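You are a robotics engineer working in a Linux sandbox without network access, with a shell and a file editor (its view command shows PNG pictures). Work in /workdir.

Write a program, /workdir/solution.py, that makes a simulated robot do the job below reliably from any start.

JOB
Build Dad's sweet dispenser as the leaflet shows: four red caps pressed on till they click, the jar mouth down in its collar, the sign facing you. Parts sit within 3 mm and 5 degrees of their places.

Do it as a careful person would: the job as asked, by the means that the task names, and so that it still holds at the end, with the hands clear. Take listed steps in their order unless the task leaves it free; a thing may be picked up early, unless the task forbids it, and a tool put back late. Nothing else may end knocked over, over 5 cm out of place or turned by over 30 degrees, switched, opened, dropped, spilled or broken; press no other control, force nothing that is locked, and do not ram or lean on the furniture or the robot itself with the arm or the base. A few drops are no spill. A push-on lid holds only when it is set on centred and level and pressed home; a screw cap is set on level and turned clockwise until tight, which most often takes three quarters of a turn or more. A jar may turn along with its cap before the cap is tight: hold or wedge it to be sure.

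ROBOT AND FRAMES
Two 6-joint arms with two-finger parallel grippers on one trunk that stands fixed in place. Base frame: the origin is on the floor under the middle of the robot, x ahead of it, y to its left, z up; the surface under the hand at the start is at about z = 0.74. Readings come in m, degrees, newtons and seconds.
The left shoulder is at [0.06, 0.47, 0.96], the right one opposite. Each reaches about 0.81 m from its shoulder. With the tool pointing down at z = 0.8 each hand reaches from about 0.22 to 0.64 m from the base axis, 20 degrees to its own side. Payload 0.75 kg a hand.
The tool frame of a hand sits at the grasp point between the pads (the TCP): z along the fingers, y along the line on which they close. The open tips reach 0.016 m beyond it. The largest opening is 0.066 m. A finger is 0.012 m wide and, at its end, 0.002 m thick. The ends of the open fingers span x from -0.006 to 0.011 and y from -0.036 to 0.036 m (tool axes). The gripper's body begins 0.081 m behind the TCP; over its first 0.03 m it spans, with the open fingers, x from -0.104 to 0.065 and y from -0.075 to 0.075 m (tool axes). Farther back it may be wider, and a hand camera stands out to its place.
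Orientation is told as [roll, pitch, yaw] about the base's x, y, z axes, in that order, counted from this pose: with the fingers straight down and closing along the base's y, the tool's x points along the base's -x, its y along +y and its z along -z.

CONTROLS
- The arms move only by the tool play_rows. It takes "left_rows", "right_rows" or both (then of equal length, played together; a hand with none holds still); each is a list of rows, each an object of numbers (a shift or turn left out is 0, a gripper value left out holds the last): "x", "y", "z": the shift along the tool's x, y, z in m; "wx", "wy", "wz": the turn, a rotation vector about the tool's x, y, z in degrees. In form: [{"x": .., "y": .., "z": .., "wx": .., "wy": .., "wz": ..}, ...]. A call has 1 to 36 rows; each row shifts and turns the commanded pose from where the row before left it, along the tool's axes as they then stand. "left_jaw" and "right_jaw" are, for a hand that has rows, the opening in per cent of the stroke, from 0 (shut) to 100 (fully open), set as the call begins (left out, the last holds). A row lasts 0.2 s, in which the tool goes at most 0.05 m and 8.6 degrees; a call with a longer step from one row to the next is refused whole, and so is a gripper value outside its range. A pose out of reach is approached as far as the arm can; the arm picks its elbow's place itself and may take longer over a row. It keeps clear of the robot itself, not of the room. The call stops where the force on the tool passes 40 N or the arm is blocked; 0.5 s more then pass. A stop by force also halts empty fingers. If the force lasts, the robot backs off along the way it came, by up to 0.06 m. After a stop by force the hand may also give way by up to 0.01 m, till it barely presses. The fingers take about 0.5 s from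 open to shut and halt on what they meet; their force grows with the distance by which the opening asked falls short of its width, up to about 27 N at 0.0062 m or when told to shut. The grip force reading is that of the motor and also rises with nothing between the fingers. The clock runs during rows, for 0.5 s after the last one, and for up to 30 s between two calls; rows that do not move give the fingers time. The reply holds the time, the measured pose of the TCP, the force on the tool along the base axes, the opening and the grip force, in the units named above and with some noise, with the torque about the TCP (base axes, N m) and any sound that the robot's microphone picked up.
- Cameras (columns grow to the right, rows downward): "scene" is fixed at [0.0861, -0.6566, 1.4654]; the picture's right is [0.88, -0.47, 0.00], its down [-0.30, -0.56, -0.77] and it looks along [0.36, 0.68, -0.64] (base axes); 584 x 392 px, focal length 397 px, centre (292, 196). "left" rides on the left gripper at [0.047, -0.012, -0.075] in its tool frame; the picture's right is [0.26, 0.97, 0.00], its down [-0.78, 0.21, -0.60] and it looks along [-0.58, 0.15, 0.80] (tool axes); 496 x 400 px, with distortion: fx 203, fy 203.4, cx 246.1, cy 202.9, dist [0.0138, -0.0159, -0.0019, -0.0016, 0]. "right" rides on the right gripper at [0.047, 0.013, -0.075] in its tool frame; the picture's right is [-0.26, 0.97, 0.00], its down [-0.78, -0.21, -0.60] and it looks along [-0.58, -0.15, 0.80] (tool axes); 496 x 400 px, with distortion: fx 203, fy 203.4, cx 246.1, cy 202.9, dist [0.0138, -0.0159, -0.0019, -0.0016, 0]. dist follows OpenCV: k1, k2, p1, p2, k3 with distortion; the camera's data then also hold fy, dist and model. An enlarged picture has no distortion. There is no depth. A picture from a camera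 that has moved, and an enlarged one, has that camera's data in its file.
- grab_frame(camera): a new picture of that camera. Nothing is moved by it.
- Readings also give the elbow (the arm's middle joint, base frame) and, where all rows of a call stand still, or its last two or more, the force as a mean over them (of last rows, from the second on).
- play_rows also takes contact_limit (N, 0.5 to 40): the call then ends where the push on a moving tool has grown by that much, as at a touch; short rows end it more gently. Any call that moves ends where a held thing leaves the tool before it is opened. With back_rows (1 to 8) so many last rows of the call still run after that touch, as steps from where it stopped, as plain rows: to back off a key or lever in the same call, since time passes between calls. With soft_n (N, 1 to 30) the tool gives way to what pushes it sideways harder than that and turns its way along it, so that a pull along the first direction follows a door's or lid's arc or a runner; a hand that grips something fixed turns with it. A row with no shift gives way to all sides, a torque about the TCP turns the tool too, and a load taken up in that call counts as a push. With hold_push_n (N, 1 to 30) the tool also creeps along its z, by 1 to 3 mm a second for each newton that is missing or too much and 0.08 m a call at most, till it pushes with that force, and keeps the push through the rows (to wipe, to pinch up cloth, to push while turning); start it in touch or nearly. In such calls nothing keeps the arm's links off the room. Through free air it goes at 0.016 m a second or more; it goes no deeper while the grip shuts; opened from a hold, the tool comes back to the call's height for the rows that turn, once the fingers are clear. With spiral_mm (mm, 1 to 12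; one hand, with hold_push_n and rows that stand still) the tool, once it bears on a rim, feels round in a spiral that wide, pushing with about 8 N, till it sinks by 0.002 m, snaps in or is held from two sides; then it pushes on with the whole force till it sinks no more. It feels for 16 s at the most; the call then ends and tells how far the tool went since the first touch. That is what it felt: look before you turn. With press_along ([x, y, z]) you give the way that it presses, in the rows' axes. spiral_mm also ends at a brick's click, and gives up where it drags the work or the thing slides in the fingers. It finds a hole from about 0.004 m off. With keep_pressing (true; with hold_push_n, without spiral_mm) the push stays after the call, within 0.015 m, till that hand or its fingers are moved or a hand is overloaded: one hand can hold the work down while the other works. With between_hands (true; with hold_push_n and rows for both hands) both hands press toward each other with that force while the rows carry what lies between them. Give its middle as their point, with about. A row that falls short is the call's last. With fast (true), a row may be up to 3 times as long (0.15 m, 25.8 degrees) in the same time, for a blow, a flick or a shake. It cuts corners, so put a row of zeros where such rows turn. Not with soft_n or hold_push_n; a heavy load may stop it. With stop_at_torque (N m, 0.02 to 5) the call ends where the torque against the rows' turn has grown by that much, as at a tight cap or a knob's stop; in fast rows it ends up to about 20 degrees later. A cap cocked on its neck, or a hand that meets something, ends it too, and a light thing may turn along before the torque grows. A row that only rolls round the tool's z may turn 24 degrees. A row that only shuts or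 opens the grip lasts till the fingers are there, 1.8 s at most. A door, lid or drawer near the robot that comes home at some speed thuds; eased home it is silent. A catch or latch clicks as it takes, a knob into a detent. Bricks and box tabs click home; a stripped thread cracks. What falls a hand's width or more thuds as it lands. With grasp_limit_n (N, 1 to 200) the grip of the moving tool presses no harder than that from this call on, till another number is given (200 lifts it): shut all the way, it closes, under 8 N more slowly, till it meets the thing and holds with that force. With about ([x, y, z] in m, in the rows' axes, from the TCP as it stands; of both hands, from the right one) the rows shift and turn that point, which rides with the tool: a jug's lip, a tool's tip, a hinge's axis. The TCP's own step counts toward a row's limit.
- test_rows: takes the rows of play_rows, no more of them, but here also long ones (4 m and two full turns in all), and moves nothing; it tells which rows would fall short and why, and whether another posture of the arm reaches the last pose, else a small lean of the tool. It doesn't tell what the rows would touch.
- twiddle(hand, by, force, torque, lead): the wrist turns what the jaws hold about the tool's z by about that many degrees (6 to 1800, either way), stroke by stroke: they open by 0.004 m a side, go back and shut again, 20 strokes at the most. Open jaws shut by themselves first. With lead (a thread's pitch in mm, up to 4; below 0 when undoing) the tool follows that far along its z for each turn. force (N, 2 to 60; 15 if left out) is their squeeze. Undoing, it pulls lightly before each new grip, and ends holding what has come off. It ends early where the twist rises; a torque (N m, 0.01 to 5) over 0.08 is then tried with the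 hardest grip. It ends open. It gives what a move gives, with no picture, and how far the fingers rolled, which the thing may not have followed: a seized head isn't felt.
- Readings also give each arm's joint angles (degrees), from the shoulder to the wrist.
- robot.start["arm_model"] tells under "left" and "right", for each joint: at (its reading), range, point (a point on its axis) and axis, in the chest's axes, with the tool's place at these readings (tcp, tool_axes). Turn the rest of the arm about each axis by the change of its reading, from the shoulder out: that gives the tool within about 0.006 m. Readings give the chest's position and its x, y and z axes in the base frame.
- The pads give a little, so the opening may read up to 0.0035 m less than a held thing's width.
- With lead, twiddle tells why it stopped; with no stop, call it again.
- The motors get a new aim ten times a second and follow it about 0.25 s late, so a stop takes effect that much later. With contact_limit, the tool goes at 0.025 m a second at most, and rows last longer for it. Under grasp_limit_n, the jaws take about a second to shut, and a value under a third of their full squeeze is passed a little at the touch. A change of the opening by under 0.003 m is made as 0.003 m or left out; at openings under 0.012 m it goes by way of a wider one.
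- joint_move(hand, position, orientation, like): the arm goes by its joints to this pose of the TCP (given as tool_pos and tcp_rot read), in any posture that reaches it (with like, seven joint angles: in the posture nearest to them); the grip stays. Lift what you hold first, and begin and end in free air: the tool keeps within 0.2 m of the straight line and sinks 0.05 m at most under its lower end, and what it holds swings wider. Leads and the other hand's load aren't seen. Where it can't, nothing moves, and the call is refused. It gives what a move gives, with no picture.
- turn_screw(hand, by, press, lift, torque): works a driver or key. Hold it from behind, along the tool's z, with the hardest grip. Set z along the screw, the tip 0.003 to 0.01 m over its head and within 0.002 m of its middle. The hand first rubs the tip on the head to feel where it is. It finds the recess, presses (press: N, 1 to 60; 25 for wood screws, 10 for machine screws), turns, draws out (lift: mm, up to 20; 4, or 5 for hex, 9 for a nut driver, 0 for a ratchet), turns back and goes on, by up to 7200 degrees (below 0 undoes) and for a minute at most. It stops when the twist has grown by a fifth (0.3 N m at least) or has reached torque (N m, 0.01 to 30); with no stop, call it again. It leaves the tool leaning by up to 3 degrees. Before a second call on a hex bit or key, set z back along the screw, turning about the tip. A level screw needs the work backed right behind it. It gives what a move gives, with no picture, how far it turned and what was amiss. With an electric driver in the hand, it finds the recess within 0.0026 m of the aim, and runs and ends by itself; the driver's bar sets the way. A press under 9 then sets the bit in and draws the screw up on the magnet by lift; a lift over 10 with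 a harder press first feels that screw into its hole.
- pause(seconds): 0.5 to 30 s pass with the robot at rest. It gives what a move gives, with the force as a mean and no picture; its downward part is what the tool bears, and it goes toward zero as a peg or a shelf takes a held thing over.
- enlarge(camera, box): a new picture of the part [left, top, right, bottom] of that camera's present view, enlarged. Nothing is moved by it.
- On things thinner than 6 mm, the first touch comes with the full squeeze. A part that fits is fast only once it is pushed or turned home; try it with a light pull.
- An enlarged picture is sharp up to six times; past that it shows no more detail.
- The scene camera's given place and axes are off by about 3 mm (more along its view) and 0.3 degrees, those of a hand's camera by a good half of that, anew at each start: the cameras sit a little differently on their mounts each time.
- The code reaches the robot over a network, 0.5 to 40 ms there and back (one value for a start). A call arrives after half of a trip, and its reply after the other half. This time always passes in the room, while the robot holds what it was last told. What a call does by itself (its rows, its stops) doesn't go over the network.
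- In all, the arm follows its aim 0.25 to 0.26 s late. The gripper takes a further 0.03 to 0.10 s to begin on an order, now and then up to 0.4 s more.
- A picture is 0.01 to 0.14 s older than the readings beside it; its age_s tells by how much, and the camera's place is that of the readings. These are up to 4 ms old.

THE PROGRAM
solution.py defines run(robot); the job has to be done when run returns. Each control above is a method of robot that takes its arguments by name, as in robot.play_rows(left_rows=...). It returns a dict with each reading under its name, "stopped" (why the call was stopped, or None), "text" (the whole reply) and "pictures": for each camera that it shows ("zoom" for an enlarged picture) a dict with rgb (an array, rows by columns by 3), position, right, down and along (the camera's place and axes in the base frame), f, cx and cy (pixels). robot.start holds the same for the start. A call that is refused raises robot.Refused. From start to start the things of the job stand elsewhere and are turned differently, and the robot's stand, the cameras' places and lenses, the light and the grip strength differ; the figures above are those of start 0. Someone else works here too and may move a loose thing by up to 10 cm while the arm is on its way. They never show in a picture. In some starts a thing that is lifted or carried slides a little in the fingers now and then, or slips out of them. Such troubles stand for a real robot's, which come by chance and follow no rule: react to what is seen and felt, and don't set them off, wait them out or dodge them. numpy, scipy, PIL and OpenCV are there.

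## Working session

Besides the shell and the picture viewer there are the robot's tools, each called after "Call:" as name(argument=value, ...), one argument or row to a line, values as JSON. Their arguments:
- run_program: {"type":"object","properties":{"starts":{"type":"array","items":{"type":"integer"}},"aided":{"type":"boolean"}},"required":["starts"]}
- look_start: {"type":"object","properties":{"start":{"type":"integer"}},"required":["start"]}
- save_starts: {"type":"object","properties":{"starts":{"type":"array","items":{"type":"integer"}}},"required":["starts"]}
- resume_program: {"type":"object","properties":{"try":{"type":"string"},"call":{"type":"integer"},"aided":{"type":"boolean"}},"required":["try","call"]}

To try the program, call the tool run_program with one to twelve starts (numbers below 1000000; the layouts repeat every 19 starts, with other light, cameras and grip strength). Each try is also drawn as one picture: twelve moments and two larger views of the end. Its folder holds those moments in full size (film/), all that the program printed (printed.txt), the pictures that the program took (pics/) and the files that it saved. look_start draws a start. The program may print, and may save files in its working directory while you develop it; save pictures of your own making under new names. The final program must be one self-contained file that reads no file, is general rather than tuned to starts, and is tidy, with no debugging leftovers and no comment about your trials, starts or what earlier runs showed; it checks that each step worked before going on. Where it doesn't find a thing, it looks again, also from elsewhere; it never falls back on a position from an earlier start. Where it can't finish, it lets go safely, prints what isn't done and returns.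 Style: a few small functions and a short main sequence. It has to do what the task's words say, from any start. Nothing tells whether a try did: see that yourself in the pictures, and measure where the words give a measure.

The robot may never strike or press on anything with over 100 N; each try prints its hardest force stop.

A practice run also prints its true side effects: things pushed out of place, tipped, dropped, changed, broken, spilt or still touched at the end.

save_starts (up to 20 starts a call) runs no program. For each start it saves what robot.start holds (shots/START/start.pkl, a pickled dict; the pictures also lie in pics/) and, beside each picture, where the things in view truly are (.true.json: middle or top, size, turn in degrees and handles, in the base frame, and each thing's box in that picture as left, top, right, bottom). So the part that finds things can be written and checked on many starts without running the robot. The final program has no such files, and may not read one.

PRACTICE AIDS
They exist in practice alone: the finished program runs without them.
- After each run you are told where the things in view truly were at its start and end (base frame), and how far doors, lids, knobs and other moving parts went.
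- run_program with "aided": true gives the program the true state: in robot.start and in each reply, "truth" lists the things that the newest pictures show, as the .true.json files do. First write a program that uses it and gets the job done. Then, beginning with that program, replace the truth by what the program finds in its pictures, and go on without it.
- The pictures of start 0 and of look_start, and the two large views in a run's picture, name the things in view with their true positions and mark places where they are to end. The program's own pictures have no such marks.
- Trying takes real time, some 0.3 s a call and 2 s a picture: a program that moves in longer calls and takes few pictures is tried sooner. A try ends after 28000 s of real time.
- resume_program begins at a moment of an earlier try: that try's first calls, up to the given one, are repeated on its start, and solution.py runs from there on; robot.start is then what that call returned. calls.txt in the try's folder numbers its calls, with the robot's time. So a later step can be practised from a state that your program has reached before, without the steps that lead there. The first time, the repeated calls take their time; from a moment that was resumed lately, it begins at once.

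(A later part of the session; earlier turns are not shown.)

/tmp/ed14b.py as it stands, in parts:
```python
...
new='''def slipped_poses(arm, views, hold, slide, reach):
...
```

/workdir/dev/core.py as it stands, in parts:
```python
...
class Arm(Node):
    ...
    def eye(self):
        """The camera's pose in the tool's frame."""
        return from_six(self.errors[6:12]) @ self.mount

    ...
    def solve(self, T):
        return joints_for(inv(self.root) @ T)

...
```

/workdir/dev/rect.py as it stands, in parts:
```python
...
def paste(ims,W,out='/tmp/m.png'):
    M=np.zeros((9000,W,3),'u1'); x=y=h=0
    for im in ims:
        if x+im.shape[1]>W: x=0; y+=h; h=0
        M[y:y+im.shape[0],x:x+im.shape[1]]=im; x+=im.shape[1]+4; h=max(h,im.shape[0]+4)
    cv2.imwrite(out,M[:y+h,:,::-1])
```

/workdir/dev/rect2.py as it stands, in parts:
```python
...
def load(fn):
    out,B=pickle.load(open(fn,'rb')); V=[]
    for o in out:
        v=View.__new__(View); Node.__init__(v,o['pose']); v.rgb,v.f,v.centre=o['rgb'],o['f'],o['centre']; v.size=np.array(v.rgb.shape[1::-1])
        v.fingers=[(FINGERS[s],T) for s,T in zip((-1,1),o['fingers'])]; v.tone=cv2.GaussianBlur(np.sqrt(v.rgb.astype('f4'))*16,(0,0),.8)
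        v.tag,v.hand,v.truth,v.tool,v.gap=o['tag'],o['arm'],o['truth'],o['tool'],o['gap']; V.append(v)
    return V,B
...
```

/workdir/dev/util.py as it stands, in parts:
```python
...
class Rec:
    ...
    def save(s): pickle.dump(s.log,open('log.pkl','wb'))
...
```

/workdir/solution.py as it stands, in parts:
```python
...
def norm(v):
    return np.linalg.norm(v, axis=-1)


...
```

Call:
run_program(
  starts=[218,219,220,221,222,223,224,225,226,227,228,229],
)

```text
start 218: the program ran to its end; ended at 1741 s after 939 calls; force stops 0; side effects: none; picture: runs/077_start218/film.png
truly, at the start (base frame, m): oak dispenser base middle [0.462, -0.077, 0.759], turned 156.0 degrees; sweet chute middle [0.495, 0.125, 0.765], turned -90.0 degrees; grooved side board middle [0.495, 0.24, 0.816], turned -90.0 degrees; grooved side board middle [0.495, 0.31, 0.816], turned -90.0 degrees; dosing drum middle [0.349, 0.157, 0.773], turned -90.0 degrees; dispenser panel middle [0.53, -0.37, 0.78], turned -90.0 degrees; acrylic pane middle [0.53, -0.462, 0.78], turned -90.0 degrees; collared top plate middle [0.353, -0.302, 0.759], turned 81.0 degrees; upturned glass jar middle [0.322, -0.462, 0.793], turned -161.0 degrees; sweet dish middle [0.376, 0.33, 0.755], turned -33.0 degrees; chalkboard sign middle [0.53, -0.278, 0.773], turned -90.0 degrees; dowel cap middle [0.46, -0.262, 0.754], turned -90.0 degrees; dowel cap middle [0.405, -0.422, 0.754], turned -123.0 degrees; dowel cap middle [0.46, -0.322, 0.754], turned -90.0 degrees; dowel cap middle [0.43, -0.381, 0.754], turned -69.0 degrees; woodwork tray middle [0.425, 0.21, 0.759], turned -90.0 degrees
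truly, at the end (base frame, m): oak dispenser base middle [0.363, -0.053, 0.759], turned -91.0 degrees; sweet chute middle [0.388, -0.054, 0.789], turned -91.0 degrees; grooved side board middle [0.388, -0.019, 0.824], turned -91.0 degrees; grooved side board middle [0.388, -0.087, 0.824], turned 89.0 degrees; dosing drum middle [0.388, -0.061, 0.844], turned -91.0 degrees; acrylic pane middle [0.354, -0.052, 0.84], turned 89.0 degrees; collared top plate middle [0.387, -0.054, 0.883], turned -90.0 degrees; upturned glass jar middle [0.386, -0.055, 0.929], turned 0.0 degrees; sweet dish middle [0.312, -0.052, 0.774], turned 41.0 degrees; chalkboard sign middle [0.301, -0.118, 0.783], turned -91.0 degrees; dowel cap middle [0.368, -0.019, 0.89], turned 73.0 degrees; dowel cap middle [0.408, -0.088, 0.89], turned 129.0 degrees; dowel cap middle [0.368, -0.087, 0.89], turned 32.0 degrees; dowel cap middle [0.408, -0.02, 0.89], turned 45.0 degrees; fittings tray middle [0.426, -0.37, 0.751], turned -90.0 degrees
Mishap: the sign leans in its slot
The dispenser is built.

start 219: the program ran to its end; ended at 1972 s after 981 calls; force stops 0; side effects: none; picture: runs/077_start219/film.png
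truly, at the start (base frame, m): oak dispenser base middle [0.604, -0.049, 0.759], turned -93.0 degrees; sweet chute middle [0.598, 0.179, 0.765], turned -88.0 degrees; grooved side board middle [0.594, 0.294, 0.816], turned -88.0 degrees; grooved side board middle [0.592, 0.364, 0.816], turned -88.0 degrees; dosing drum middle [0.451, 0.207, 0.773], turned -88.0 degrees; dispenser panel middle [0.63, -0.32, 0.78], turned -90.0 degrees; acrylic pane middle [0.63, -0.412, 0.78], turned -90.0 degrees; collared top plate middle [0.45, -0.24, 0.759], turned -90.0 degrees; upturned glass jar middle [0.454, -0.411, 0.793], turned 96.0 degrees; sweet dish middle [0.452, 0.324, 0.755], turned -139.0 degrees; chalkboard sign middle [0.63, -0.228, 0.773], turned -90.0 degrees; dowel cap middle [0.56, -0.212, 0.754], turned -90.0 degrees; dowel cap middle [0.486, -0.32, 0.754], turned -112.0 degrees; dowel cap middle [0.56, -0.272, 0.754], turned -90.0 degrees; dowel cap middle [0.523, -0.356, 0.754], turned 116.0 degrees; woodwork tray middle [0.525, 0.262, 0.759], turned -88.0 degrees
truly, at the end (base frame, m): oak dispenser base middle [0.417, -0.008, 0.759], turned -89.0 degrees; sweet chute middle [0.443, -0.008, 0.789], turned -89.0 degrees; grooved side board middle [0.443, -0.041, 0.824], turned 91.0 degrees; grooved side board middle [0.442, 0.027, 0.824], turned -89.0 degrees; dosing drum middle [0.443, -0.015, 0.844], turned -89.0 degrees; acrylic pane middle [0.409, -0.008, 0.84], turned -89.0 degrees; collared top plate middle [0.443, -0.007, 0.883], turned 91.0 degrees; upturned glass jar middle [0.444, -0.008, 0.929], turned 90.0 degrees; sweet dish middle [0.366, -0.009, 0.774], turned 143.0 degrees; chalkboard sign middle [0.356, -0.074, 0.783], turned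 -89.0 degrees; dowel cap middle [0.423, -0.042, 0.89], turned -60.0 degrees; dowel cap middle [0.422, 0.027, 0.89], turned 110.0 degrees; dowel cap middle [0.462, 0.027, 0.89], turned 31.0 degrees; dowel cap middle [0.463, -0.041, 0.89], turned -35.0 degrees
Mishap: the cap 1 does not go in
Mishap: the right arm was stopped: stopped in row 7 (right hand): the held thing left the tool; the commanded pose is now the measured one
The dispenser is built.

start 220: the program ran to its end; ended at 2079 s after 1060 calls; force stops 0; side effects: none; picture: runs/077_start220/film.png
truly, at the start (base frame, m): oak dispenser base middle [0.458, -0.021, 0.759], turned 79.0 degrees; sweet chute middle [0.496, 0.178, 0.765], turned -89.0 degrees; grooved side board middle [0.494, 0.293, 0.816], turned -89.0 degrees; grooved side board middle [0.494, 0.363, 0.816], turned -89.0 degrees; dosing drum middle [0.35, 0.209, 0.773], turned -89.0 degrees; dispenser panel middle [0.53, -0.32, 0.78], turned -90.0 degrees; acrylic pane middle [0.53, -0.412, 0.78], turned -90.0 degrees; collared top plate middle [0.35, -0.24, 0.759], turned -90.0 degrees; upturned glass jar middle [0.343, -0.339, 0.793], turned -40.0 degrees; sweet dish middle [0.366, 0.367, 0.755], turned -70.0 degrees; chalkboard sign middle [0.53, -0.228, 0.773], turned -90.0 degrees; dowel cap middle [0.46, -0.212, 0.754], turned -90.0 degrees; dowel cap middle [0.413, -0.379, 0.754], turned 141.0 degrees; dowel cap middle [0.46, -0.272, 0.754], turned -90.0 degrees; dowel cap middle [0.459, -0.371, 0.754], turned -73.0 degrees; fittings tray middle [0.425, -0.32, 0.751], turned -90.0 degrees
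truly, at the end (base frame, m): oak dispenser base middle [0.366, -0.007, 0.759], turned -91.0 degrees; sweet chute middle [0.391, -0.007, 0.789], turned -91.0 degrees; grooved side board middle [0.391, -0.041, 0.824], turned 89.0 degrees; grooved side board middle [0.392, 0.027, 0.824], turned -91.0 degrees; dosing drum middle [0.391, -0.014, 0.844], turned -91.0 degrees; acrylic pane middle [0.357, -0.007, 0.84], turned 89.0 degrees; collared top plate middle [0.392, -0.007, 0.883], turned 89.0 degrees; upturned glass jar middle [0.391, -0.008, 0.929], turned 89.0 degrees; sweet dish middle [0.315, -0.006, 0.774], turned 51.0 degrees; chalkboard sign middle [0.303, -0.072, 0.783], turned -91.0 degrees; dowel cap middle [0.371, -0.041, 0.89], turned 72.0 degrees; dowel cap middle [0.412, 0.027, 0.89], turned 46.0 degrees; dowel cap middle [0.411, -0.041, 0.89], turned 149.0 degrees; dowel cap middle [0.372, 0.027, 0.89], turned -151.0 degrees; fittings tray middle [0.422, -0.322, 0.751], turned -90.0 degrees; woodwork tray middle [0.425, 0.262, 0.759], turned -89.0 degrees
Mishap: the sign leans in its slot
Mishap: the sign does not go in
The dispenser is built.

start 221: the program ran to its end; ended at 1718 s after 919 calls; force stops 0; side effects: none; picture: runs/077_start221/film.png
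truly, at the start (base frame, m): oak dispenser base middle [0.514, 0.015, 0.759], turned -94.0 degrees; sweet chute middle [0.495, 0.225, 0.765], turned -90.0 degrees; grooved side board middle [0.495, 0.34, 0.816], turned -90.0 degrees; grooved side board middle [0.495, 0.41, 0.816], turned -90.0 degrees; dosing drum middle [0.349, 0.258, 0.773], turned -90.0 degrees; dispenser panel middle [0.524, -0.275, 0.78], turned -89.0 degrees; acrylic pane middle [0.526, -0.367, 0.78], turned -89.0 degrees; collared top plate middle [0.335, -0.23, 0.759], turned 86.0 degrees; upturned glass jar middle [0.304, -0.333, 0.793], turned -69.0 degrees; sweet dish middle [0.35, 0.405, 0.755], turned -90.0 degrees; chalkboard sign middle [0.523, -0.183, 0.773], turned -89.0 degrees; dowel cap middle [0.452, -0.168, 0.754], turned -89.0 degrees; dowel cap middle [0.44, -0.285, 0.754], turned -62.0 degrees; dowel cap middle [0.453, -0.228, 0.754], turned -89.0 degrees; dowel cap middle [0.387, -0.306, 0.754], turned -75.0 degrees; woodwork tray middle [0.425, 0.31, 0.759], turned -90.0 degrees
truly, at the end (base frame, m): oak dispenser base middle [0.364, 0.015, 0.759], turned -90.0 degrees; sweet chute middle [0.388, 0.014, 0.789], turned -90.0 degrees; grooved side board middle [0.389, 0.049, 0.824], turned -90.0 degrees; grooved side board middle [0.389, -0.019, 0.824], turned 90.0 degrees; dosing drum middle [0.389, 0.007, 0.844], turned -90.0 degrees; acrylic pane middle [0.355, 0.014, 0.84], turned 90.0 degrees; collared top plate middle [0.39, 0.015, 0.883], turned -90.0 degrees; upturned glass jar middle [0.39, 0.014, 0.929], turned 89.0 degrees; sweet dish middle [0.312, 0.015, 0.774], turned -136.0 degrees; chalkboard sign middle [0.302, -0.051, 0.783], turned -90.0 degrees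; dowel cap middle [0.369, -0.019, 0.89], turned -49.0 degrees; dowel cap middle [0.409, 0.049, 0.89], turned 131.0 degrees; dowel cap middle [0.409, -0.019, 0.89], turned 32.0 degrees; dowel cap middle [0.369, 0.049, 0.89], turned -59.0 degrees; woodwork tray middle [0.424, 0.31, 0.759], turned -90.0 degrees; fittings tray middle [0.419, -0.277, 0.751], turned -89.0 degrees
Mishap: the cap 2 does not go in
Mishap: the dish is not where it was
The dispenser is built.

start 222: the program ran to its end; ended at 1666 s after 877 calls; force stops 0; side effects: none; picture: runs/077_start222/film.png
truly, at the start (base frame, m): oak dispenser base middle [0.519, 0.018, 0.759], turned -76.0 degrees; sweet chute middle [0.546, 0.23, 0.765], turned -90.0 degrees; grooved side board middle [0.546, 0.345, 0.816], turned -90.0 degrees; grooved side board middle [0.545, 0.415, 0.816], turned -90.0 degrees; dosing drum middle [0.4, 0.262, 0.773], turned -90.0 degrees; dispenser panel middle [0.58, -0.27, 0.78], turned -90.0 degrees; acrylic pane middle [0.58, -0.362, 0.78], turned -90.0 degrees; collared top plate middle [0.425, -0.217, 0.759], turned -136.0 degrees; upturned glass jar middle [0.358, -0.377, 0.793], turned -109.0 degrees; sweet dish middle [0.434, 0.393, 0.755], turned 18.0 degrees; chalkboard sign middle [0.58, -0.178, 0.773], turned -90.0 degrees; dowel cap middle [0.51, -0.162, 0.754], turned -90.0 degrees; dowel cap middle [0.435, -0.367, 0.754], turned 148.0 degrees; dowel cap middle [0.51, -0.222, 0.754], turned -90.0 degrees; dowel cap middle [0.478, -0.338, 0.754], turned -23.0 degrees; woodwork tray middle [0.476, 0.315, 0.759], turned -90.0 degrees
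truly, at the end (base frame, m): oak dispenser base middle [0.37, 0.016, 0.759], turned -90.0 degrees; sweet chute middle [0.395, 0.015, 0.789], turned -90.0 degrees; grooved side board middle [0.395, 0.05, 0.824], turned -90.0 degrees; grooved side board middle [0.395, -0.018, 0.824], turned 90.0 degrees; dosing drum middle [0.395, 0.008, 0.844], turned -89.0 degrees; acrylic pane middle [0.361, 0.016, 0.84], turned -90.0 degrees; collared top plate middle [0.396, 0.016, 0.883], turned 90.0 degrees; upturned glass jar middle [0.396, 0.018, 0.929], turned -179.0 degrees; sweet dish middle [0.319, 0.015, 0.774], turned -77.0 degrees; chalkboard sign middle [0.308, -0.051, 0.783], turned -90.0 degrees; dowel cap middle [0.375, -0.018, 0.89], turned -60.0 degrees; dowel cap middle [0.415, -0.018, 0.89], turned 62.0 degrees; dowel cap middle [0.375, 0.05, 0.89], turned 153.0 degrees; dowel cap middle [0.415, 0.05, 0.89], turned 157.0 degrees; woodwork tray middle [0.475, 0.315, 0.759], turned -90.0 degrees
The dispenser is built.

start 223: the program ran to its end; ended at 1627 s after 824 calls; force stops 0; side effects: none; picture: runs/077_start223/film.png
truly, at the start (base frame, m): oak dispenser base middle [0.414, -0.008, 0.759], turned -171.0 degrees; sweet chute middle [0.447, 0.175, 0.765], turned -89.0 degrees; grooved side board middle [0.446, 0.29, 0.816], turned -89.0 degrees; grooved side board middle [0.446, 0.36, 0.816], turned -89.0 degrees; dosing drum middle [0.301, 0.206, 0.773], turned -89.0 degrees; dispenser panel middle [0.48, -0.32, 0.78], turned -90.0 degrees; acrylic pane middle [0.48, -0.412, 0.78], turned -90.0 degrees; collared top plate middle [0.3, -0.24, 0.759], turned -90.0 degrees; upturned glass jar middle [0.314, -0.44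, 0.793], turned 1.0 degrees; sweet dish middle [0.288, 0.329, 0.755], turned 9.0 degrees; chalkboard sign middle [0.48, -0.228, 0.773], turned -90.0 degrees; dowel cap middle [0.41, -0.212, 0.754], turned -90.0 degrees; dowel cap middle [0.376, -0.392, 0.754], turned -114.0 degrees; dowel cap middle [0.41, -0.272, 0.754], turned -90.0 degrees; dowel cap middle [0.372, -0.329, 0.754], turned 36.0 degrees; woodwork tray middle [0.377, 0.26, 0.759], turned -89.0 degrees
truly, at the end (base frame, m): oak dispenser base middle [0.358, 0.0, 0.759], turned -90.0 degrees; sweet chute middle [0.383, 0.0, 0.789], turned -89.0 degrees; grooved side board middle [0.383, 0.035, 0.824], turned -90.0 degrees; grooved side board middle [0.383, -0.033, 0.824], turned 90.0 degrees; dosing drum middle [0.383, -0.007, 0.844], turned -89.0 degrees; dispenser panel middle [0.417, 0.001, 0.84], turned 90.0 degrees; acrylic pane middle [0.35, 0.0, 0.84], turned 90.0 degrees; collared top plate middle [0.384, 0.001, 0.883], turned 90.0 degrees; upturned glass jar middle [0.385, 0.001, 0.929], turned 0.0 degrees; sweet dish middle [0.307, -0.001, 0.774], turned 159.0 degrees; chalkboard sign middle [0.297, -0.066, 0.783], turned -90.0 degrees; dowel cap middle [0.363, -0.034, 0.89], turned 72.0 degrees; dowel cap middle [0.403, 0.035, 0.89], turned 68.0 degrees; dowel cap middle [0.403, -0.033, 0.89], turned 135.0 degrees; dowel cap middle [0.363, 0.034, 0.89], turned -39.0 degrees; fittings tray middle [0.376, -0.32, 0.751], turned -90.0 degrees
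Mishap: the dish is not where it was
The dispenser is built.

start 224: the program ran to its end; ended at 2054 s after 1004 calls; force stops 0; side effects: none; picture: runs/077_start224/film.png
truly, at the start (base frame, m): oak dispenser base middle [0.516, 0.011, 0.759], turned 15.0 degrees; sweet chute middle [0.545, 0.225, 0.765], turned -90.0 degrees; grooved side board middle [0.545, 0.34, 0.816], turned -90.0 degrees; grooved side board middle [0.545, 0.41, 0.816], turned -90.0 degrees; dosing drum middle [0.399, 0.257, 0.773], turned -90.0 degrees; dispenser panel middle [0.577, -0.282, 0.78], turned -94.0 degrees; acrylic pane middle [0.57, -0.374, 0.78], turned -94.0 degrees; collared top plate middle [0.403, -0.19, 0.759], turned -94.0 degrees; upturned glass jar middle [0.397, -0.275, 0.793], turned -4.0 degrees; sweet dish middle [0.419, 0.377, 0.755], turned -20.0 degrees; chalkboard sign middle [0.583, -0.19, 0.773], turned -94.0 degrees; dowel cap middle [0.514, -0.169, 0.754], turned -94.0 degrees; dowel cap middle [0.462, -0.299, 0.754], turned -12.0 degrees; dowel cap middle [0.51, -0.229, 0.754], turned -94.0 degrees; dowel cap middle [0.506, -0.289, 0.754], turned -94.0 degrees; fittings tray middle [0.472, -0.275, 0.751], turned -94.0 degrees
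truly, at the end (base frame, m): oak dispenser base middle [0.363, 0.013, 0.759], turned -92.0 degrees; sweet chute middle [0.388, 0.012, 0.789], turned -92.0 degrees; grooved side board middle [0.389, 0.046, 0.824], turned -92.0 degrees; grooved side board middle [0.386, -0.022, 0.824], turned 88.0 degrees; dosing drum middle [0.387, 0.004, 0.844], turned -92.0 degrees; acrylic pane middle [0.354, 0.013, 0.84], turned 88.0 degrees; collared top plate middle [0.387, 0.012, 0.883], turned 88.0 degrees; upturned glass jar middle [0.386, 0.013, 0.929], turned 179.0 degrees; sweet dish middle [0.312, 0.014, 0.774], turned -143.0 degrees; chalkboard sign middle [0.298, -0.051, 0.783], turned -92.0 degrees; dowel cap middle [0.366, -0.022, 0.89], turned -126.0 degrees; dowel cap middle [0.369, 0.046, 0.89], turned -152.0 degrees; dowel cap middle [0.406, -0.023, 0.89], turned 83.0 degrees; dowel cap middle [0.409, 0.045, 0.89], turned 65.0 degrees; woodwork tray middle [0.475, 0.31, 0.759], turned -90.0 degrees
The dispenser is built.

start 225: the program ran to its end; ended at 1917 s after 934 calls; force stops 0; side effects: none; picture: runs/077_start225/film.png
truly, at the start (base frame, m): oak dispenser base middle [0.492, 0.011, 0.759], turned -92.0 degrees; sweet chute middle [0.495, 0.225, 0.765], turned -90.0 degrees; grooved side board middle [0.495, 0.34, 0.816], turned -90.0 degrees; grooved side board middle [0.495, 0.41, 0.816], turned -90.0 degrees; dosing drum middle [0.349, 0.257, 0.773], turned -90.0 degrees; dispenser panel middle [0.53, -0.27, 0.78], turned -90.0 degrees; acrylic pane middle [0.53, -0.362, 0.78], turned -90.0 degrees; collared top plate middle [0.35, -0.19, 0.759], turned -90.0 degrees; upturned glass jar middle [0.327,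 -0.37, 0.793], turned -62.0 degrees; sweet dish middle [0.368, 0.402, 0.755], turned -63.0 degrees; chalkboard sign middle [0.53, -0.178, 0.773], turned -90.0 degrees; dowel cap middle [0.46, -0.162, 0.754], turned -90.0 degrees; dowel cap middle [0.417, -0.271, 0.754], turned -55.0 degrees; dowel cap middle [0.46, -0.222, 0.754], turned -90.0 degrees; dowel cap middle [0.421, -0.362, 0.754], turned -57.0 degrees; fittings tray middle [0.425, -0.27, 0.751], turned -90.0 degrees
truly, at the end (base frame, m): oak dispenser base middle [0.368, 0.021, 0.759], turned -90.0 degrees; sweet chute middle [0.394, 0.021, 0.789], turned -89.0 degrees; grooved side board middle [0.394, 0.055, 0.824], turned -90.0 degrees; grooved side board middle [0.394, -0.013, 0.824], turned 90.0 degrees; dosing drum middle [0.394, 0.012, 0.844], turned -90.0 degrees; acrylic pane middle [0.36, 0.021, 0.84], turned 90.0 degrees; collared top plate middle [0.394, 0.022, 0.883], turned -90.0 degrees; upturned glass jar middle [0.393, 0.023, 0.929], turned 90.0 degrees; sweet dish middle [0.318, 0.02, 0.774], turned -4.0 degrees; chalkboard sign middle [0.307, -0.046, 0.783], turned -90.0 degrees; dowel cap middle [0.374, -0.013, 0.89], turned 180.0 degrees; dowel cap middle [0.414, 0.055, 0.89], turned 146.0 degrees; dowel cap middle [0.414, -0.013, 0.89], turned -136.0 degrees; dowel cap middle [0.374, 0.055, 0.89], turned 165.0 degrees; woodwork tray middle [0.426, 0.31, 0.759], turned -90.0 degrees; fittings tray middle [0.427, -0.27, 0.751], turned -90.0 degrees
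Mishap: the base is not where it was
The dispenser is built.

start 226: the program ran to its end; ended at 1663 s after 907 calls; force stops 0; side effects: none; picture: runs/077_start226/film.png
truly, at the start (base frame, m): oak dispenser base middle [0.557, -0.095, 0.759], turned -92.0 degrees; sweet chute middle [0.545, 0.125, 0.765], turned -90.0 degrees; grooved side board middle [0.545, 0.24, 0.816], turned -90.0 degrees; grooved side board middle [0.545, 0.31, 0.816], turned -90.0 degrees; dosing drum middle [0.399, 0.157, 0.773], turned -90.0 degrees; dispenser panel middle [0.576, -0.371, 0.78], turned -91.0 degrees; collared top plate middle [0.398, -0.288, 0.759], turned -91.0 degrees; upturned glass jar middle [0.385, -0.442, 0.793], turned -91.0 degrees; sweet dish middle [0.42, 0.29, 0.755], turned 16.0 degrees; chalkboard sign middle [0.578, -0.279, 0.773], turned -91.0 degrees; dowel cap middle [0.508, -0.261, 0.754], turned -91.0 degrees; dowel cap middle [0.481, -0.453, 0.754], turned -58.0 degrees; dowel cap middle [0.507, -0.321, 0.754], turned -91.0 degrees; dowel cap middle [0.437, -0.45, 0.754], turned 71.0 degrees; fittings tray middle [0.471, -0.369, 0.751], turned -91.0 degrees; woodwork tray middle [0.475, 0.21, 0.759], turned -90.0 degrees
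truly, at the end (base frame, m): oak dispenser base middle [0.359, -0.053, 0.759], turned -90.0 degrees; sweet chute middle [0.384, -0.053, 0.789], turned -89.0 degrees; grooved side board middle [0.384, -0.019, 0.824], turned -90.0 degrees; grooved side board middle [0.384, -0.087, 0.824], turned 90.0 degrees; dosing drum middle [0.384, -0.061, 0.844], turned -90.0 degrees; acrylic pane middle [0.35, -0.054, 0.84], turned 91.0 degrees; collared top plate middle [0.383, -0.054, 0.883], turned 90.0 degrees; upturned glass jar middle [0.382, -0.054, 0.929], turned 179.0 degrees; sweet dish middle [0.307, -0.053, 0.774], turned -46.0 degrees; chalkboard sign middle [0.298, -0.119, 0.783], turned -90.0 degrees; dowel cap middle [0.404, -0.087, 0.89], turned 12.0 degrees; dowel cap middle [0.404, -0.019, 0.89], turned -149.0 degrees; dowel cap middle [0.364, -0.019, 0.89], turned -136.0 degrees; dowel cap middle [0.364, -0.087, 0.89], turned -36.0 degrees; fittings tray middle [0.47, -0.369, 0.751], turned -91.0 degrees
Mishap: the sign leans in its slot
The dispenser is built.

start 227: the program ran to its end; ended at 2086 s after 1078 calls; force stops 0; side effects: none; picture: runs/077_start227/film.png
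truly, at the start (base frame, m): oak dispenser base middle [0.544, -0.026, 0.759], turned 77.0 degrees; sweet chute middle [0.545, 0.175, 0.765], turned -90.0 degrees; grooved side board middle [0.545, 0.29, 0.816], turned -90.0 degrees; grooved side board middle [0.545, 0.36, 0.816], turned -90.0 degrees; dosing drum middle [0.399, 0.207, 0.773], turned -90.0 degrees; dispenser panel middle [0.58, -0.32, 0.78], turned -90.0 degrees; acrylic pane middle [0.58, -0.412, 0.78], turned -90.0 degrees; collared top plate middle [0.399, -0.279, 0.759], turned -139.0 degrees; upturned glass jar middle [0.36, -0.39, 0.793], turned 180.0 degrees; sweet dish middle [0.425, 0.329, 0.755], turned -30.0 degrees; chalkboard sign middle [0.58, -0.228, 0.773], turned -90.0 degrees; dowel cap middle [0.51, -0.212, 0.754], turned -90.0 degrees; dowel cap middle [0.51, -0.392, 0.754], turned -90.0 degrees; dowel cap middle [0.51, -0.272, 0.754], turned -90.0 degrees; dowel cap middle [0.494, -0.353, 0.754], turned 149.0 degrees; fittings tray middle [0.475, -0.32, 0.751], turned -90.0 degrees
truly, at the end (base frame, m): oak dispenser base middle [0.37, -0.007, 0.759], turned -92.0 degrees; sweet chute middle [0.395, -0.008, 0.789], turned -91.0 degrees; grooved side board middle [0.396, 0.026, 0.824], turned -92.0 degrees; grooved side board middle [0.394, -0.042, 0.824], turned 88.0 degrees; dosing drum middle [0.395, -0.015, 0.844], turned -91.0 degrees; acrylic pane middle [0.361, -0.007, 0.84], turned 88.0 degrees; collared top plate middle [0.394, -0.008, 0.883], turned 88.0 degrees; upturned glass jar middle [0.394, -0.007, 0.929], turned -1.0 degrees; sweet dish middle [0.319, -0.007, 0.774], turned -152.0 degrees; chalkboard sign middle [0.305, -0.071, 0.783], turned -92.0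 degrees; dowel cap middle [0.374, -0.041, 0.89], turned -61.0 degrees; dowel cap middle [0.416, 0.026, 0.89], turned 88.0 degrees; dowel cap middle [0.414, -0.043, 0.89], turned 14.0 degrees; dowel cap middle [0.376, 0.027, 0.89], turned 12.0 degrees
Mishap: the right arm was stopped: stopped in row 7 (right hand): the held thing left the tool; the commanded pose is now the measured one
The dispenser is built.

start 228: the program ran to its end; ended at 1692 s after 868 calls; force stops 0; side effects: none; picture: runs/077_start228/film.png
truly, at the start (base frame, m): oak dispenser base middle [0.556, 0.034, 0.759], turned -95.0 degrees; sweet chute middle [0.545, 0.225, 0.765], turned -90.0 degrees; grooved side board middle [0.545, 0.34, 0.816], turned -90.0 degrees; grooved side board middle [0.545, 0.41, 0.816], turned -90.0 degrees; dosing drum middle [0.399, 0.258, 0.773], turned -90.0 degrees; dispenser panel middle [0.57, -0.27, 0.78], turned -91.0 degrees; acrylic pane middle [0.567, -0.362, 0.78], turned -91.0 degrees; collared top plate middle [0.385, -0.237, 0.759], turned -4.0 degrees; upturned glass jar middle [0.375, -0.371, 0.793], turned 89.0 degrees; sweet dish middle [0.382, 0.488, 0.749], turned -94.0 degrees; chalkboard sign middle [0.572, -0.178, 0.773], turned -91.0 degrees; dowel cap middle [0.502, -0.16, 0.754], turned -91.0 degrees; dowel cap middle [0.457, -0.304, 0.754], turned 67.0 degrees; dowel cap middle [0.501, -0.22, 0.754], turned -91.0 degrees; dowel cap middle [0.476, -0.351, 0.754], turned 119.0 degrees; fittings tray middle [0.465, -0.267, 0.751], turned -91.0 degrees
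truly, at the end (base frame, m): oak dispenser base middle [0.365, 0.009, 0.759], turned -91.0 degrees; sweet chute middle [0.39, 0.008, 0.789], turned -90.0 degrees; grooved side board middle [0.39, 0.043, 0.824], turned -91.0 degrees; grooved side board middle [0.389, -0.025, 0.824], turned 89.0 degrees; dosing drum middle [0.389, 0.0, 0.844], turned -91.0 degrees; acrylic pane middle [0.356, 0.009, 0.84], turned 89.0 degrees; collared top plate middle [0.39, 0.009, 0.883], turned 89.0 degrees; upturned glass jar middle [0.389, 0.009, 0.929], turned -1.0 degrees; sweet dish middle [0.313, 0.009, 0.774], turned -19.0 degrees; chalkboard sign middle [0.302, -0.056, 0.783], turned -91.0 degrees; dowel cap middle [0.37, 0.043, 0.89], turned 164.0 degrees; dowel cap middle [0.41, 0.042, 0.89], turned -40.0 degrees; dowel cap middle [0.369, -0.025, 0.89], turned -53.0 degrees; dowel cap middle [0.409, -0.026, 0.89], turned 59.0 degrees; woodwork tray middle [0.474, 0.31, 0.759], turned -90.0 degrees
Mishap: the left arm was stopped: stopped in row 9 (left hand): the held thing left the tool; the commanded pose is now the measured one
The dispenser is built.

start 229: the program ran to its end; ended at 1772 s after 935 calls; force stops 0; side effects: none; picture: runs/077_start229/film.png
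truly, at the start (base frame, m): oak dispenser base middle [0.553, 0.0, 0.759], turned -90.0 degrees; sweet chute middle [0.545, 0.225, 0.765], turned -90.0 degrees; grooved side board middle [0.545, 0.34, 0.816], turned -90.0 degrees; grooved side board middle [0.545, 0.41, 0.816], turned -90.0 degrees; dosing drum middle [0.399, 0.257, 0.773], turned -90.0 degrees; dispenser panel middle [0.58, -0.27, 0.78], turned -90.0 degrees; acrylic pane middle [0.58, -0.362, 0.78], turned -90.0 degrees; collared top plate middle [0.402, -0.218, 0.759], turned 30.0 degrees; upturned glass jar middle [0.419, -0.362, 0.793], turned -16.0 degrees; sweet dish middle [0.383, 0.409, 0.755], turned -122.0 degrees; chalkboard sign middle [0.58, -0.178, 0.773], turned -90.0 degrees; dowel cap middle [0.51, -0.162, 0.754], turned -90.0 degrees; dowel cap middle [0.51, -0.222, 0.754], turned -90.0 degrees; dowel cap middle [0.51, -0.282, 0.754], turned -90.0 degrees; fittings tray middle [0.475, -0.27, 0.751], turned -90.0 degrees; woodwork tray middle [0.475, 0.31, 0.759], turned -90.0 degrees
truly, at the end (base frame, m): oak dispenser base middle [0.362, 0.014, 0.759], turned -90.0 degrees; sweet chute middle [0.387, 0.014, 0.789], turned -90.0 degrees; grooved side board middle [0.387, -0.02, 0.824], turned 90.0 degrees; grooved side board middle [0.387, 0.048, 0.824], turned -90.0 degrees; dosing drum middle [0.386, 0.007, 0.844], turned -90.0 degrees; acrylic pane middle [0.353, 0.014, 0.84], turned -90.0 degrees; collared top plate middle [0.387, 0.015, 0.883], turned -90.0 degrees; upturned glass jar middle [0.387, 0.016, 0.929], turned -91.0 degrees; sweet dish middle [0.31, 0.013, 0.774], turned -170.0 degrees; chalkboard sign middle [0.3, -0.052, 0.783], turned -90.0 degrees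; dowel cap middle [0.367, -0.02, 0.89], turned -45.0 degrees; dowel cap middle [0.407, 0.048, 0.89], turned -14.0 degrees; dowel cap middle [0.407, -0.02, 0.89], turned 31.0 degrees; dowel cap middle [0.367, 0.048, 0.89], turned 134.0 degrees; woodwork tray middle [0.474, 0.31, 0.759], turned -90.0 degrees
Mishap: the right arm was stopped: stopped in row 7 (right hand): the held thing left the tool; the commanded pose is now the measured one
Mishap: the base does not stand as planned
The dispenser is built.
```

```bash
cd /workdir; cmp solution.py runs/077_start229/solution.py && echo "solution.py is the one that ran"; grep -n "open(\|truth\|note(\|pickle\|^import\|^from" solution.py
cat > /tmp/chk.py <<'E'
import numpy as np
# x,y,yaw in mm/deg from the run's truth: base chute boardR boardL drum pane plate jar dish sign caps*4
D={
218:"363 -53 -91|388 -54 -91|388 -87 89|388 -19 -91|388 -61 -91|354 -52 89|387 -54 -90|386 -55 0|312 -52|301 -118 -91|368 -19|408 -88|368 -87|408 -20",
219:"417 -8 -89|443 -8 -89|443 -41 91|442 27 -89|443 -15 -89|409 -8 -89|443 -7 91|444 -8 90|366 -9|356 -74 -89|423 -42|422 27|462 27|463 -41",
220:"366 -7 -91|391 -7 -91|391 -41 89|392 27 -91|391 -14 -91|357 -7 89|392 -7 89|391 -8 89|315 -6|303 -72 -91|371 -41|412 27|411 -41|372 27",
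221:"364 15 -90|388 14 -90|389 -19 90|389 49 -90|389 7 -90|355 14 90|390 15 -90|390 14 89|312 15|302 -51 -90|369 -19|409 49|409 -19|369 49",
222:"370 16 -90|395 15 -90|395 -18 90|395 50 -90|395 8 -89|361 16 -90|396 16 90|396 18 -179|319 15|308 -51 -90|375 -18|415 -18|375 50|415 50",
223:"358 0 -90|383 0 -89|383 -33 90|383 35 -90|383 -7 -89|350 0 90|384 1 90|385 1 0|307 -1|297 -66 -90|363 -34|403 35|403 -33|363 34",
224:"363 13 -92|388 12 -92|386 -22 88|389 46 -92|387 4 -92|354 13 88|387 12 88|386 13 179|312 14|298 -51 -92|366 -22|369 46|406 -23|409 45",
225:"368 21 -90|394 21 -89|394 -13 90|394 55 -90|394 12 -90|360 21 90|394 22 -90|393 23 90|318 20|307 -46 -90|374 -13|414 55|414 -13|374 55",
226:"359 -53 -90|384 -53 -89|384 -87 90|384 -19 -90|384 -61 -90|350 -54 91|383 -54 90|382 -54 179|307 -53|298 -119 -90|404 -87|404 -19|364 -19|364 -87",
227:"370 -7 -92|395 -8 -91|394 -42 88|396 26 -92|395 -15 -91|361 -7 88|394 -8 88|394 -7 -1|319 -7|305 -71 -92|374 -41|416 26|414 -43|376 27",
228:"365 9 -91|390 8 -90|389 -25 89|390 43 -91|389 0 -91|356 9 89|390 9 89|389 9 -1|313 9|302 -56 -91|370 43|410 42|369 -25|409 -26",
229:"362 14 -90|387 14 -90|387 -20 90|387 48 -90|386 7 -90|353 14 -90|387 15 -90|387 16 -91|310 13|300 -52 -90|367 -20|407 48|407 -20|367 48"}
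S=[("chute",0,25,0,360),("boardR",34,25,180,360),("boardL",-34,25,0,360),("drum",7.5,25,0,360),("pane",0,-9.2,0,180),("plate",0,25,0,180),("jar",0,25,0,90),("dish",0,-51,0,0),("sign",66,-62,0,360)]
for n,s in D.items():
    r=[np.array(p.split(),float) for p in s.split('|')]; b=r[0]; a=np.radians(b[2]); R=np.array([[np.cos(a),np.sin(a)],[-np.sin(a),np.cos(a)]])
    e={k:np.linalg.norm(R@(p[:2]-b[:2])-(x,y)) for (k,x,y,_,_),p in zip(S,r[1:])}
    e['caps']=max(min(np.linalg.norm(R@(p[:2]-b[:2])-(x,y)) for p in r[10:]) for x in(-34,34) for y in(5,45))
    t=max(abs((p[2]-b[2]-w+m/2)%m-m/2) for (k,x,y,w,m),p in zip(S,r[1:]) if m)
    k=max(e,key=e.get); print(n,'worst %.1f mm (%s), worst turn %.0f deg'%(e[k],k,t))
E
python3 /tmp/chk.py
python3 - <<'E'
from PIL import Image,ImageDraw
import glob
W=Image.new('RGB',(1600,1200))
for i,n in enumerate(range(218,230)):
    im=Image.open(sorted(glob.glob('/workdir/runs/077_start%d/film/*.png'%n))[-1]).convert('RGB'); w,h=im.size
    im=im.crop((int(w*.28),int(h*.12),int(w*.88),h)).resize((400,400),Image.LANCZOS); ImageDraw.Draw(im).text((4,4),str(n),fill='yellow'); W.paste(im,(i%4*400,i//4*400))
W.save('/tmp/ends.png')
E
```

```text
solution.py is the one that ran
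6:import itertools
7:import re
9:import cv2
10:import numpy as np
11:from scipy.optimize import least_squares
12:from scipy.spatial import ConvexHull
13:from scipy.spatial.transform import Rotation
218 worst 2.5 mm (jar), worst turn 1 deg
219 worst 2.1 mm (jar), worst turn 1 deg
220 worst 1.1 mm (plate), worst turn 0 deg
221 worst 1.4 mm (chute), worst turn 1 deg
222 worst 2.2 mm (jar), worst turn 1 deg
223 worst 2.2 mm (jar), worst turn 1 deg
224 worst 2.2 mm (jar), worst turn 1 deg
225 worst 2.0 mm (jar), worst turn 1 deg
226 worst 2.2 mm (jar), worst turn 1 deg
227 worst 1.8 mm (dish), worst turn 1 deg
228 worst 1.4 mm (drum), worst turn 1 deg
229 worst 2.0 mm (jar), worst turn 1 deg
```

View /tmp/ends.png

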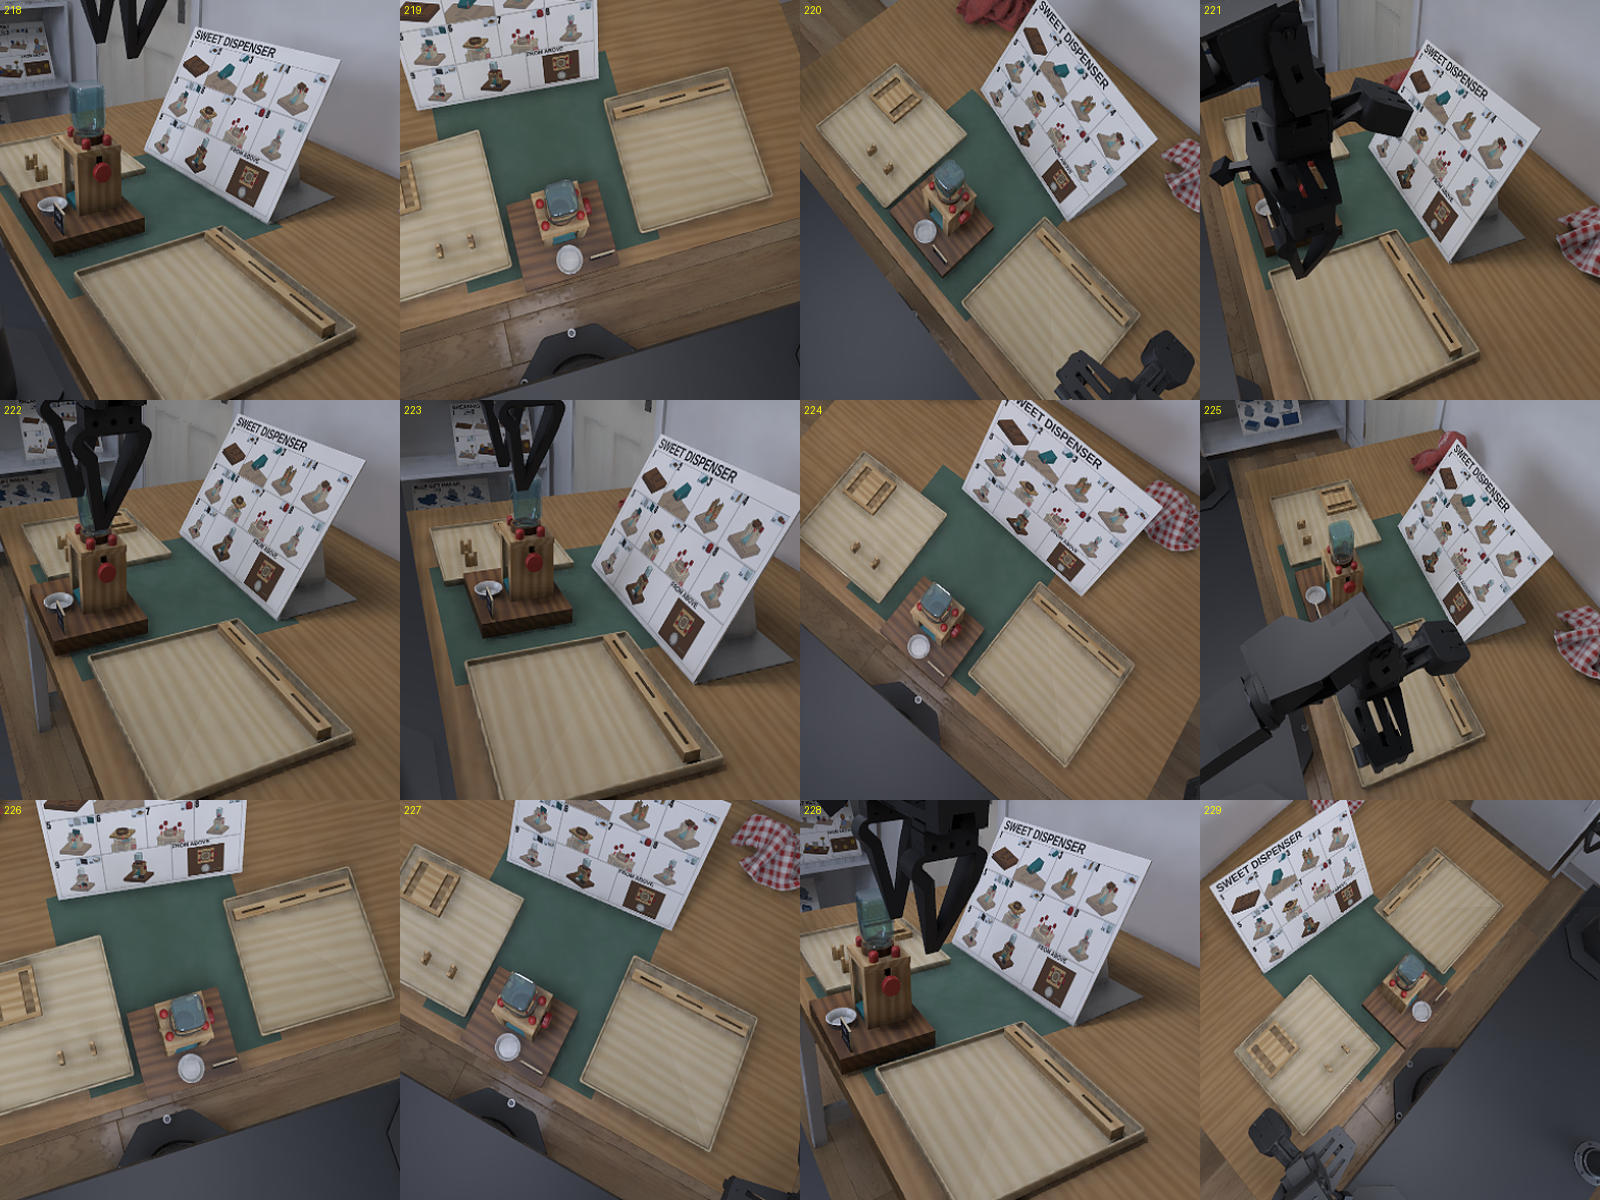

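```bash
cd /workdir && cat > /tmp/pan.py <<'E'
import glob,json,numpy as np
from PIL import Image,ImageDraw
B={218:(363,-53),219:(417,-8),220:(366,-7),221:(364,15),222:(370,16),223:(358,0),224:(363,13),225:(368,21),226:(359,-53),227:(370,-7),228:(365,9),229:(362,14)}
W=Image.new('RGB',(1600,960))
for i,(n,(x,y)) in enumerate(B.items()):
    fs=sorted(glob.glob('runs/077_start%d/pics/*zoom.json'%n),key=lambda f:int(f.split('/')[-1].split('_')[0])); rec=[]
    for f in fs:
        d=json.load(open(f)); im=Image.open(f[:-4]+'png'); w,h=im.size
        r=np.array(d['along'])+np.array(d['right'])*(w/2-d['cx'])/d['f']+np.array(d['down'])*(h/2-d['cy'])/d['f']; r/=np.linalg.norm(r)
        dist=lambda p:np.linalg.norm(np.cross(np.array(p)-1000*np.array(d['position']),r))
        rec.append((f,int(f.split('/')[-1].split('_')[0]),np.array(d['position'])*1000,r))
    best=None
    for a,b in zip(rec,rec[1:]):
        if b[1]==a[1]+1:
            M=[np.eye(3)-np.outer(v[3],v[3]) for v in(a,b)]; p=np.linalg.solve(M[0]+M[1],M[0]@a[2]+M[1]@b[2])
            if abs(p[0]-x-59)<22 and abs(p[1]-y)<25 and abs(p[2]-840)<25: best=b
    if best:
        im=Image.open(best[0][:-4]+'png').convert('RGB').resize((400,320)); ImageDraw.Draw(im).text((4,4),'%d #%d'%(n,best[1]),fill='yellow'); W.paste(im,(i%4*400,i//4*320))
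W.save('/tmp/pan.png')
E
python3 /tmp/pan.py
```

```text
(no output)
```

View /tmp/pan.png

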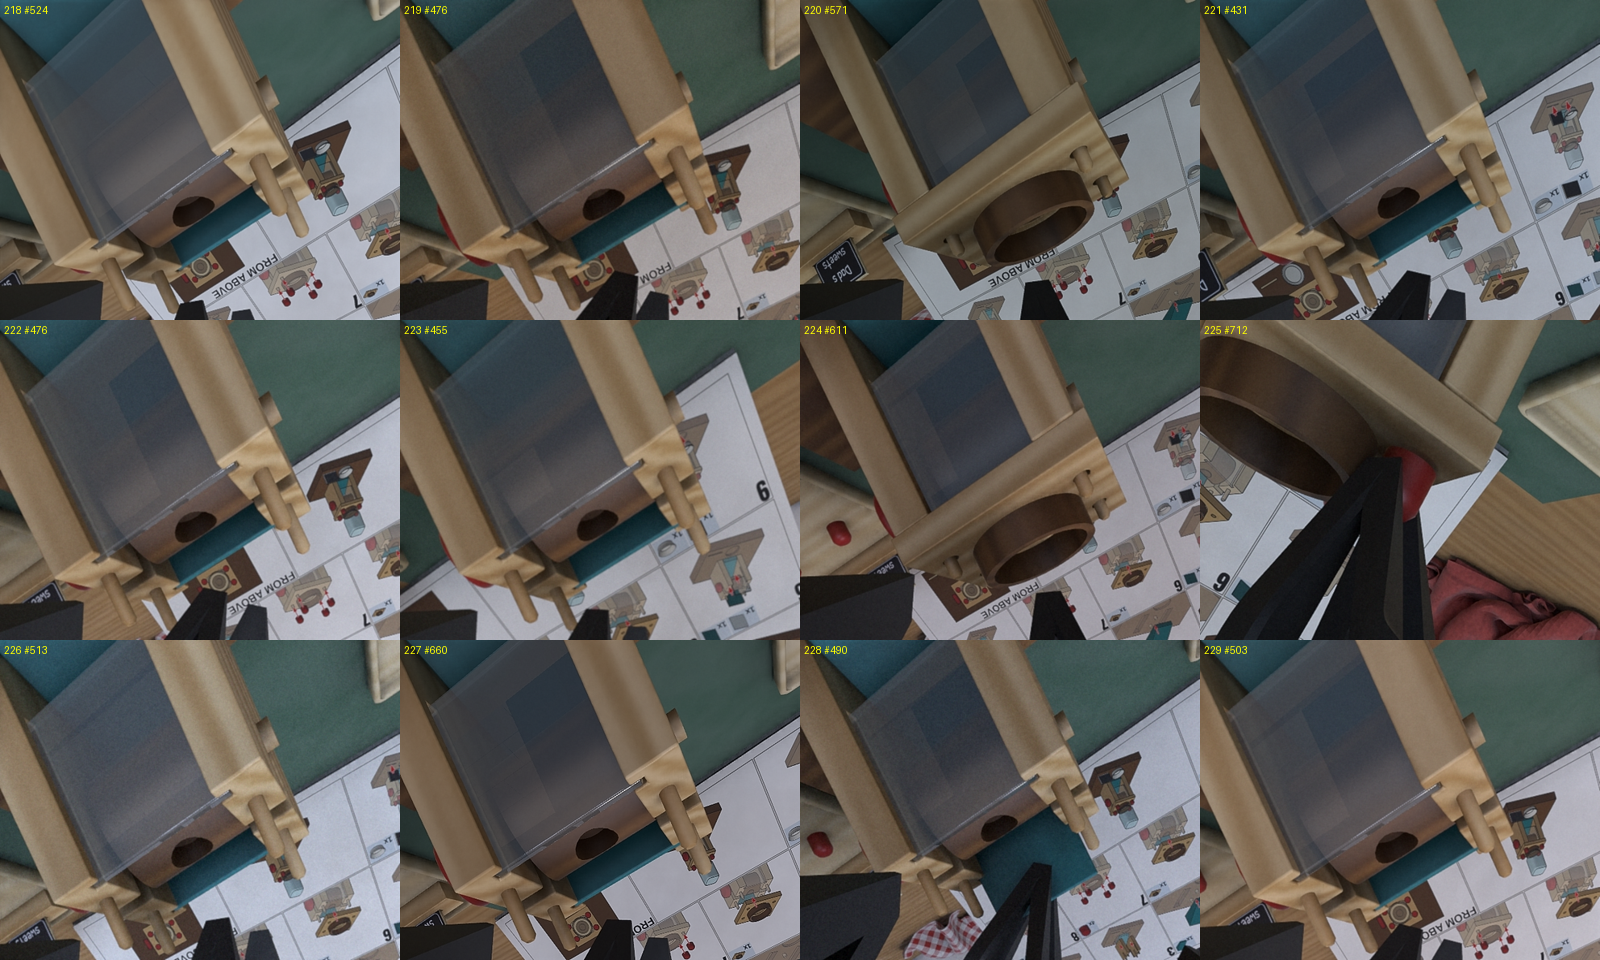

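```bash
cd /workdir && cat > /tmp/pan2.py <<'E'
import glob,json,numpy as np
from PIL import Image,ImageDraw
B={220:(366,-7),224:(363,13),225:(368,21),228:(365,9)}
W=Image.new('RGB',(1680,900))
for i,(n,(x,y)) in enumerate(B.items()):
    fs=sorted(glob.glob('runs/077_start%d/pics/*zoom.json'%n),key=lambda f:int(f.split('/')[-1].split('_')[0])); rec=[]
    for f in fs:
        d=json.load(open(f)); w,h=Image.open(f[:-4]+'png').size
        r=np.array(d['along'])+np.array(d['right'])*(w/2-d['cx'])/d['f']+np.array(d['down'])*(h/2-d['cy'])/d['f']; r/=np.linalg.norm(r)
        rec.append((f,int(f.split('/')[-1].split('_')[0]),np.array(d['position'])*1000,r))
    # inspections of sheets: four pictures in a row
    quads=[rec[k+3] for k in range(len(rec)-3) if rec[k+3][1]==rec[k][1]+3]
    for j,q in enumerate(quads[-6:]):
        im=Image.open(q[0][:-4]+'png').convert('RGB').resize((280,225)); ImageDraw.Draw(im).text((4,4),'%d #%d'%(n,q[1]),fill='yellow'); W.paste(im,(j*280,i*225))
W.save('/tmp/pan2.png')
E
python3 /tmp/pan2.py
```

```text
(no output)
```

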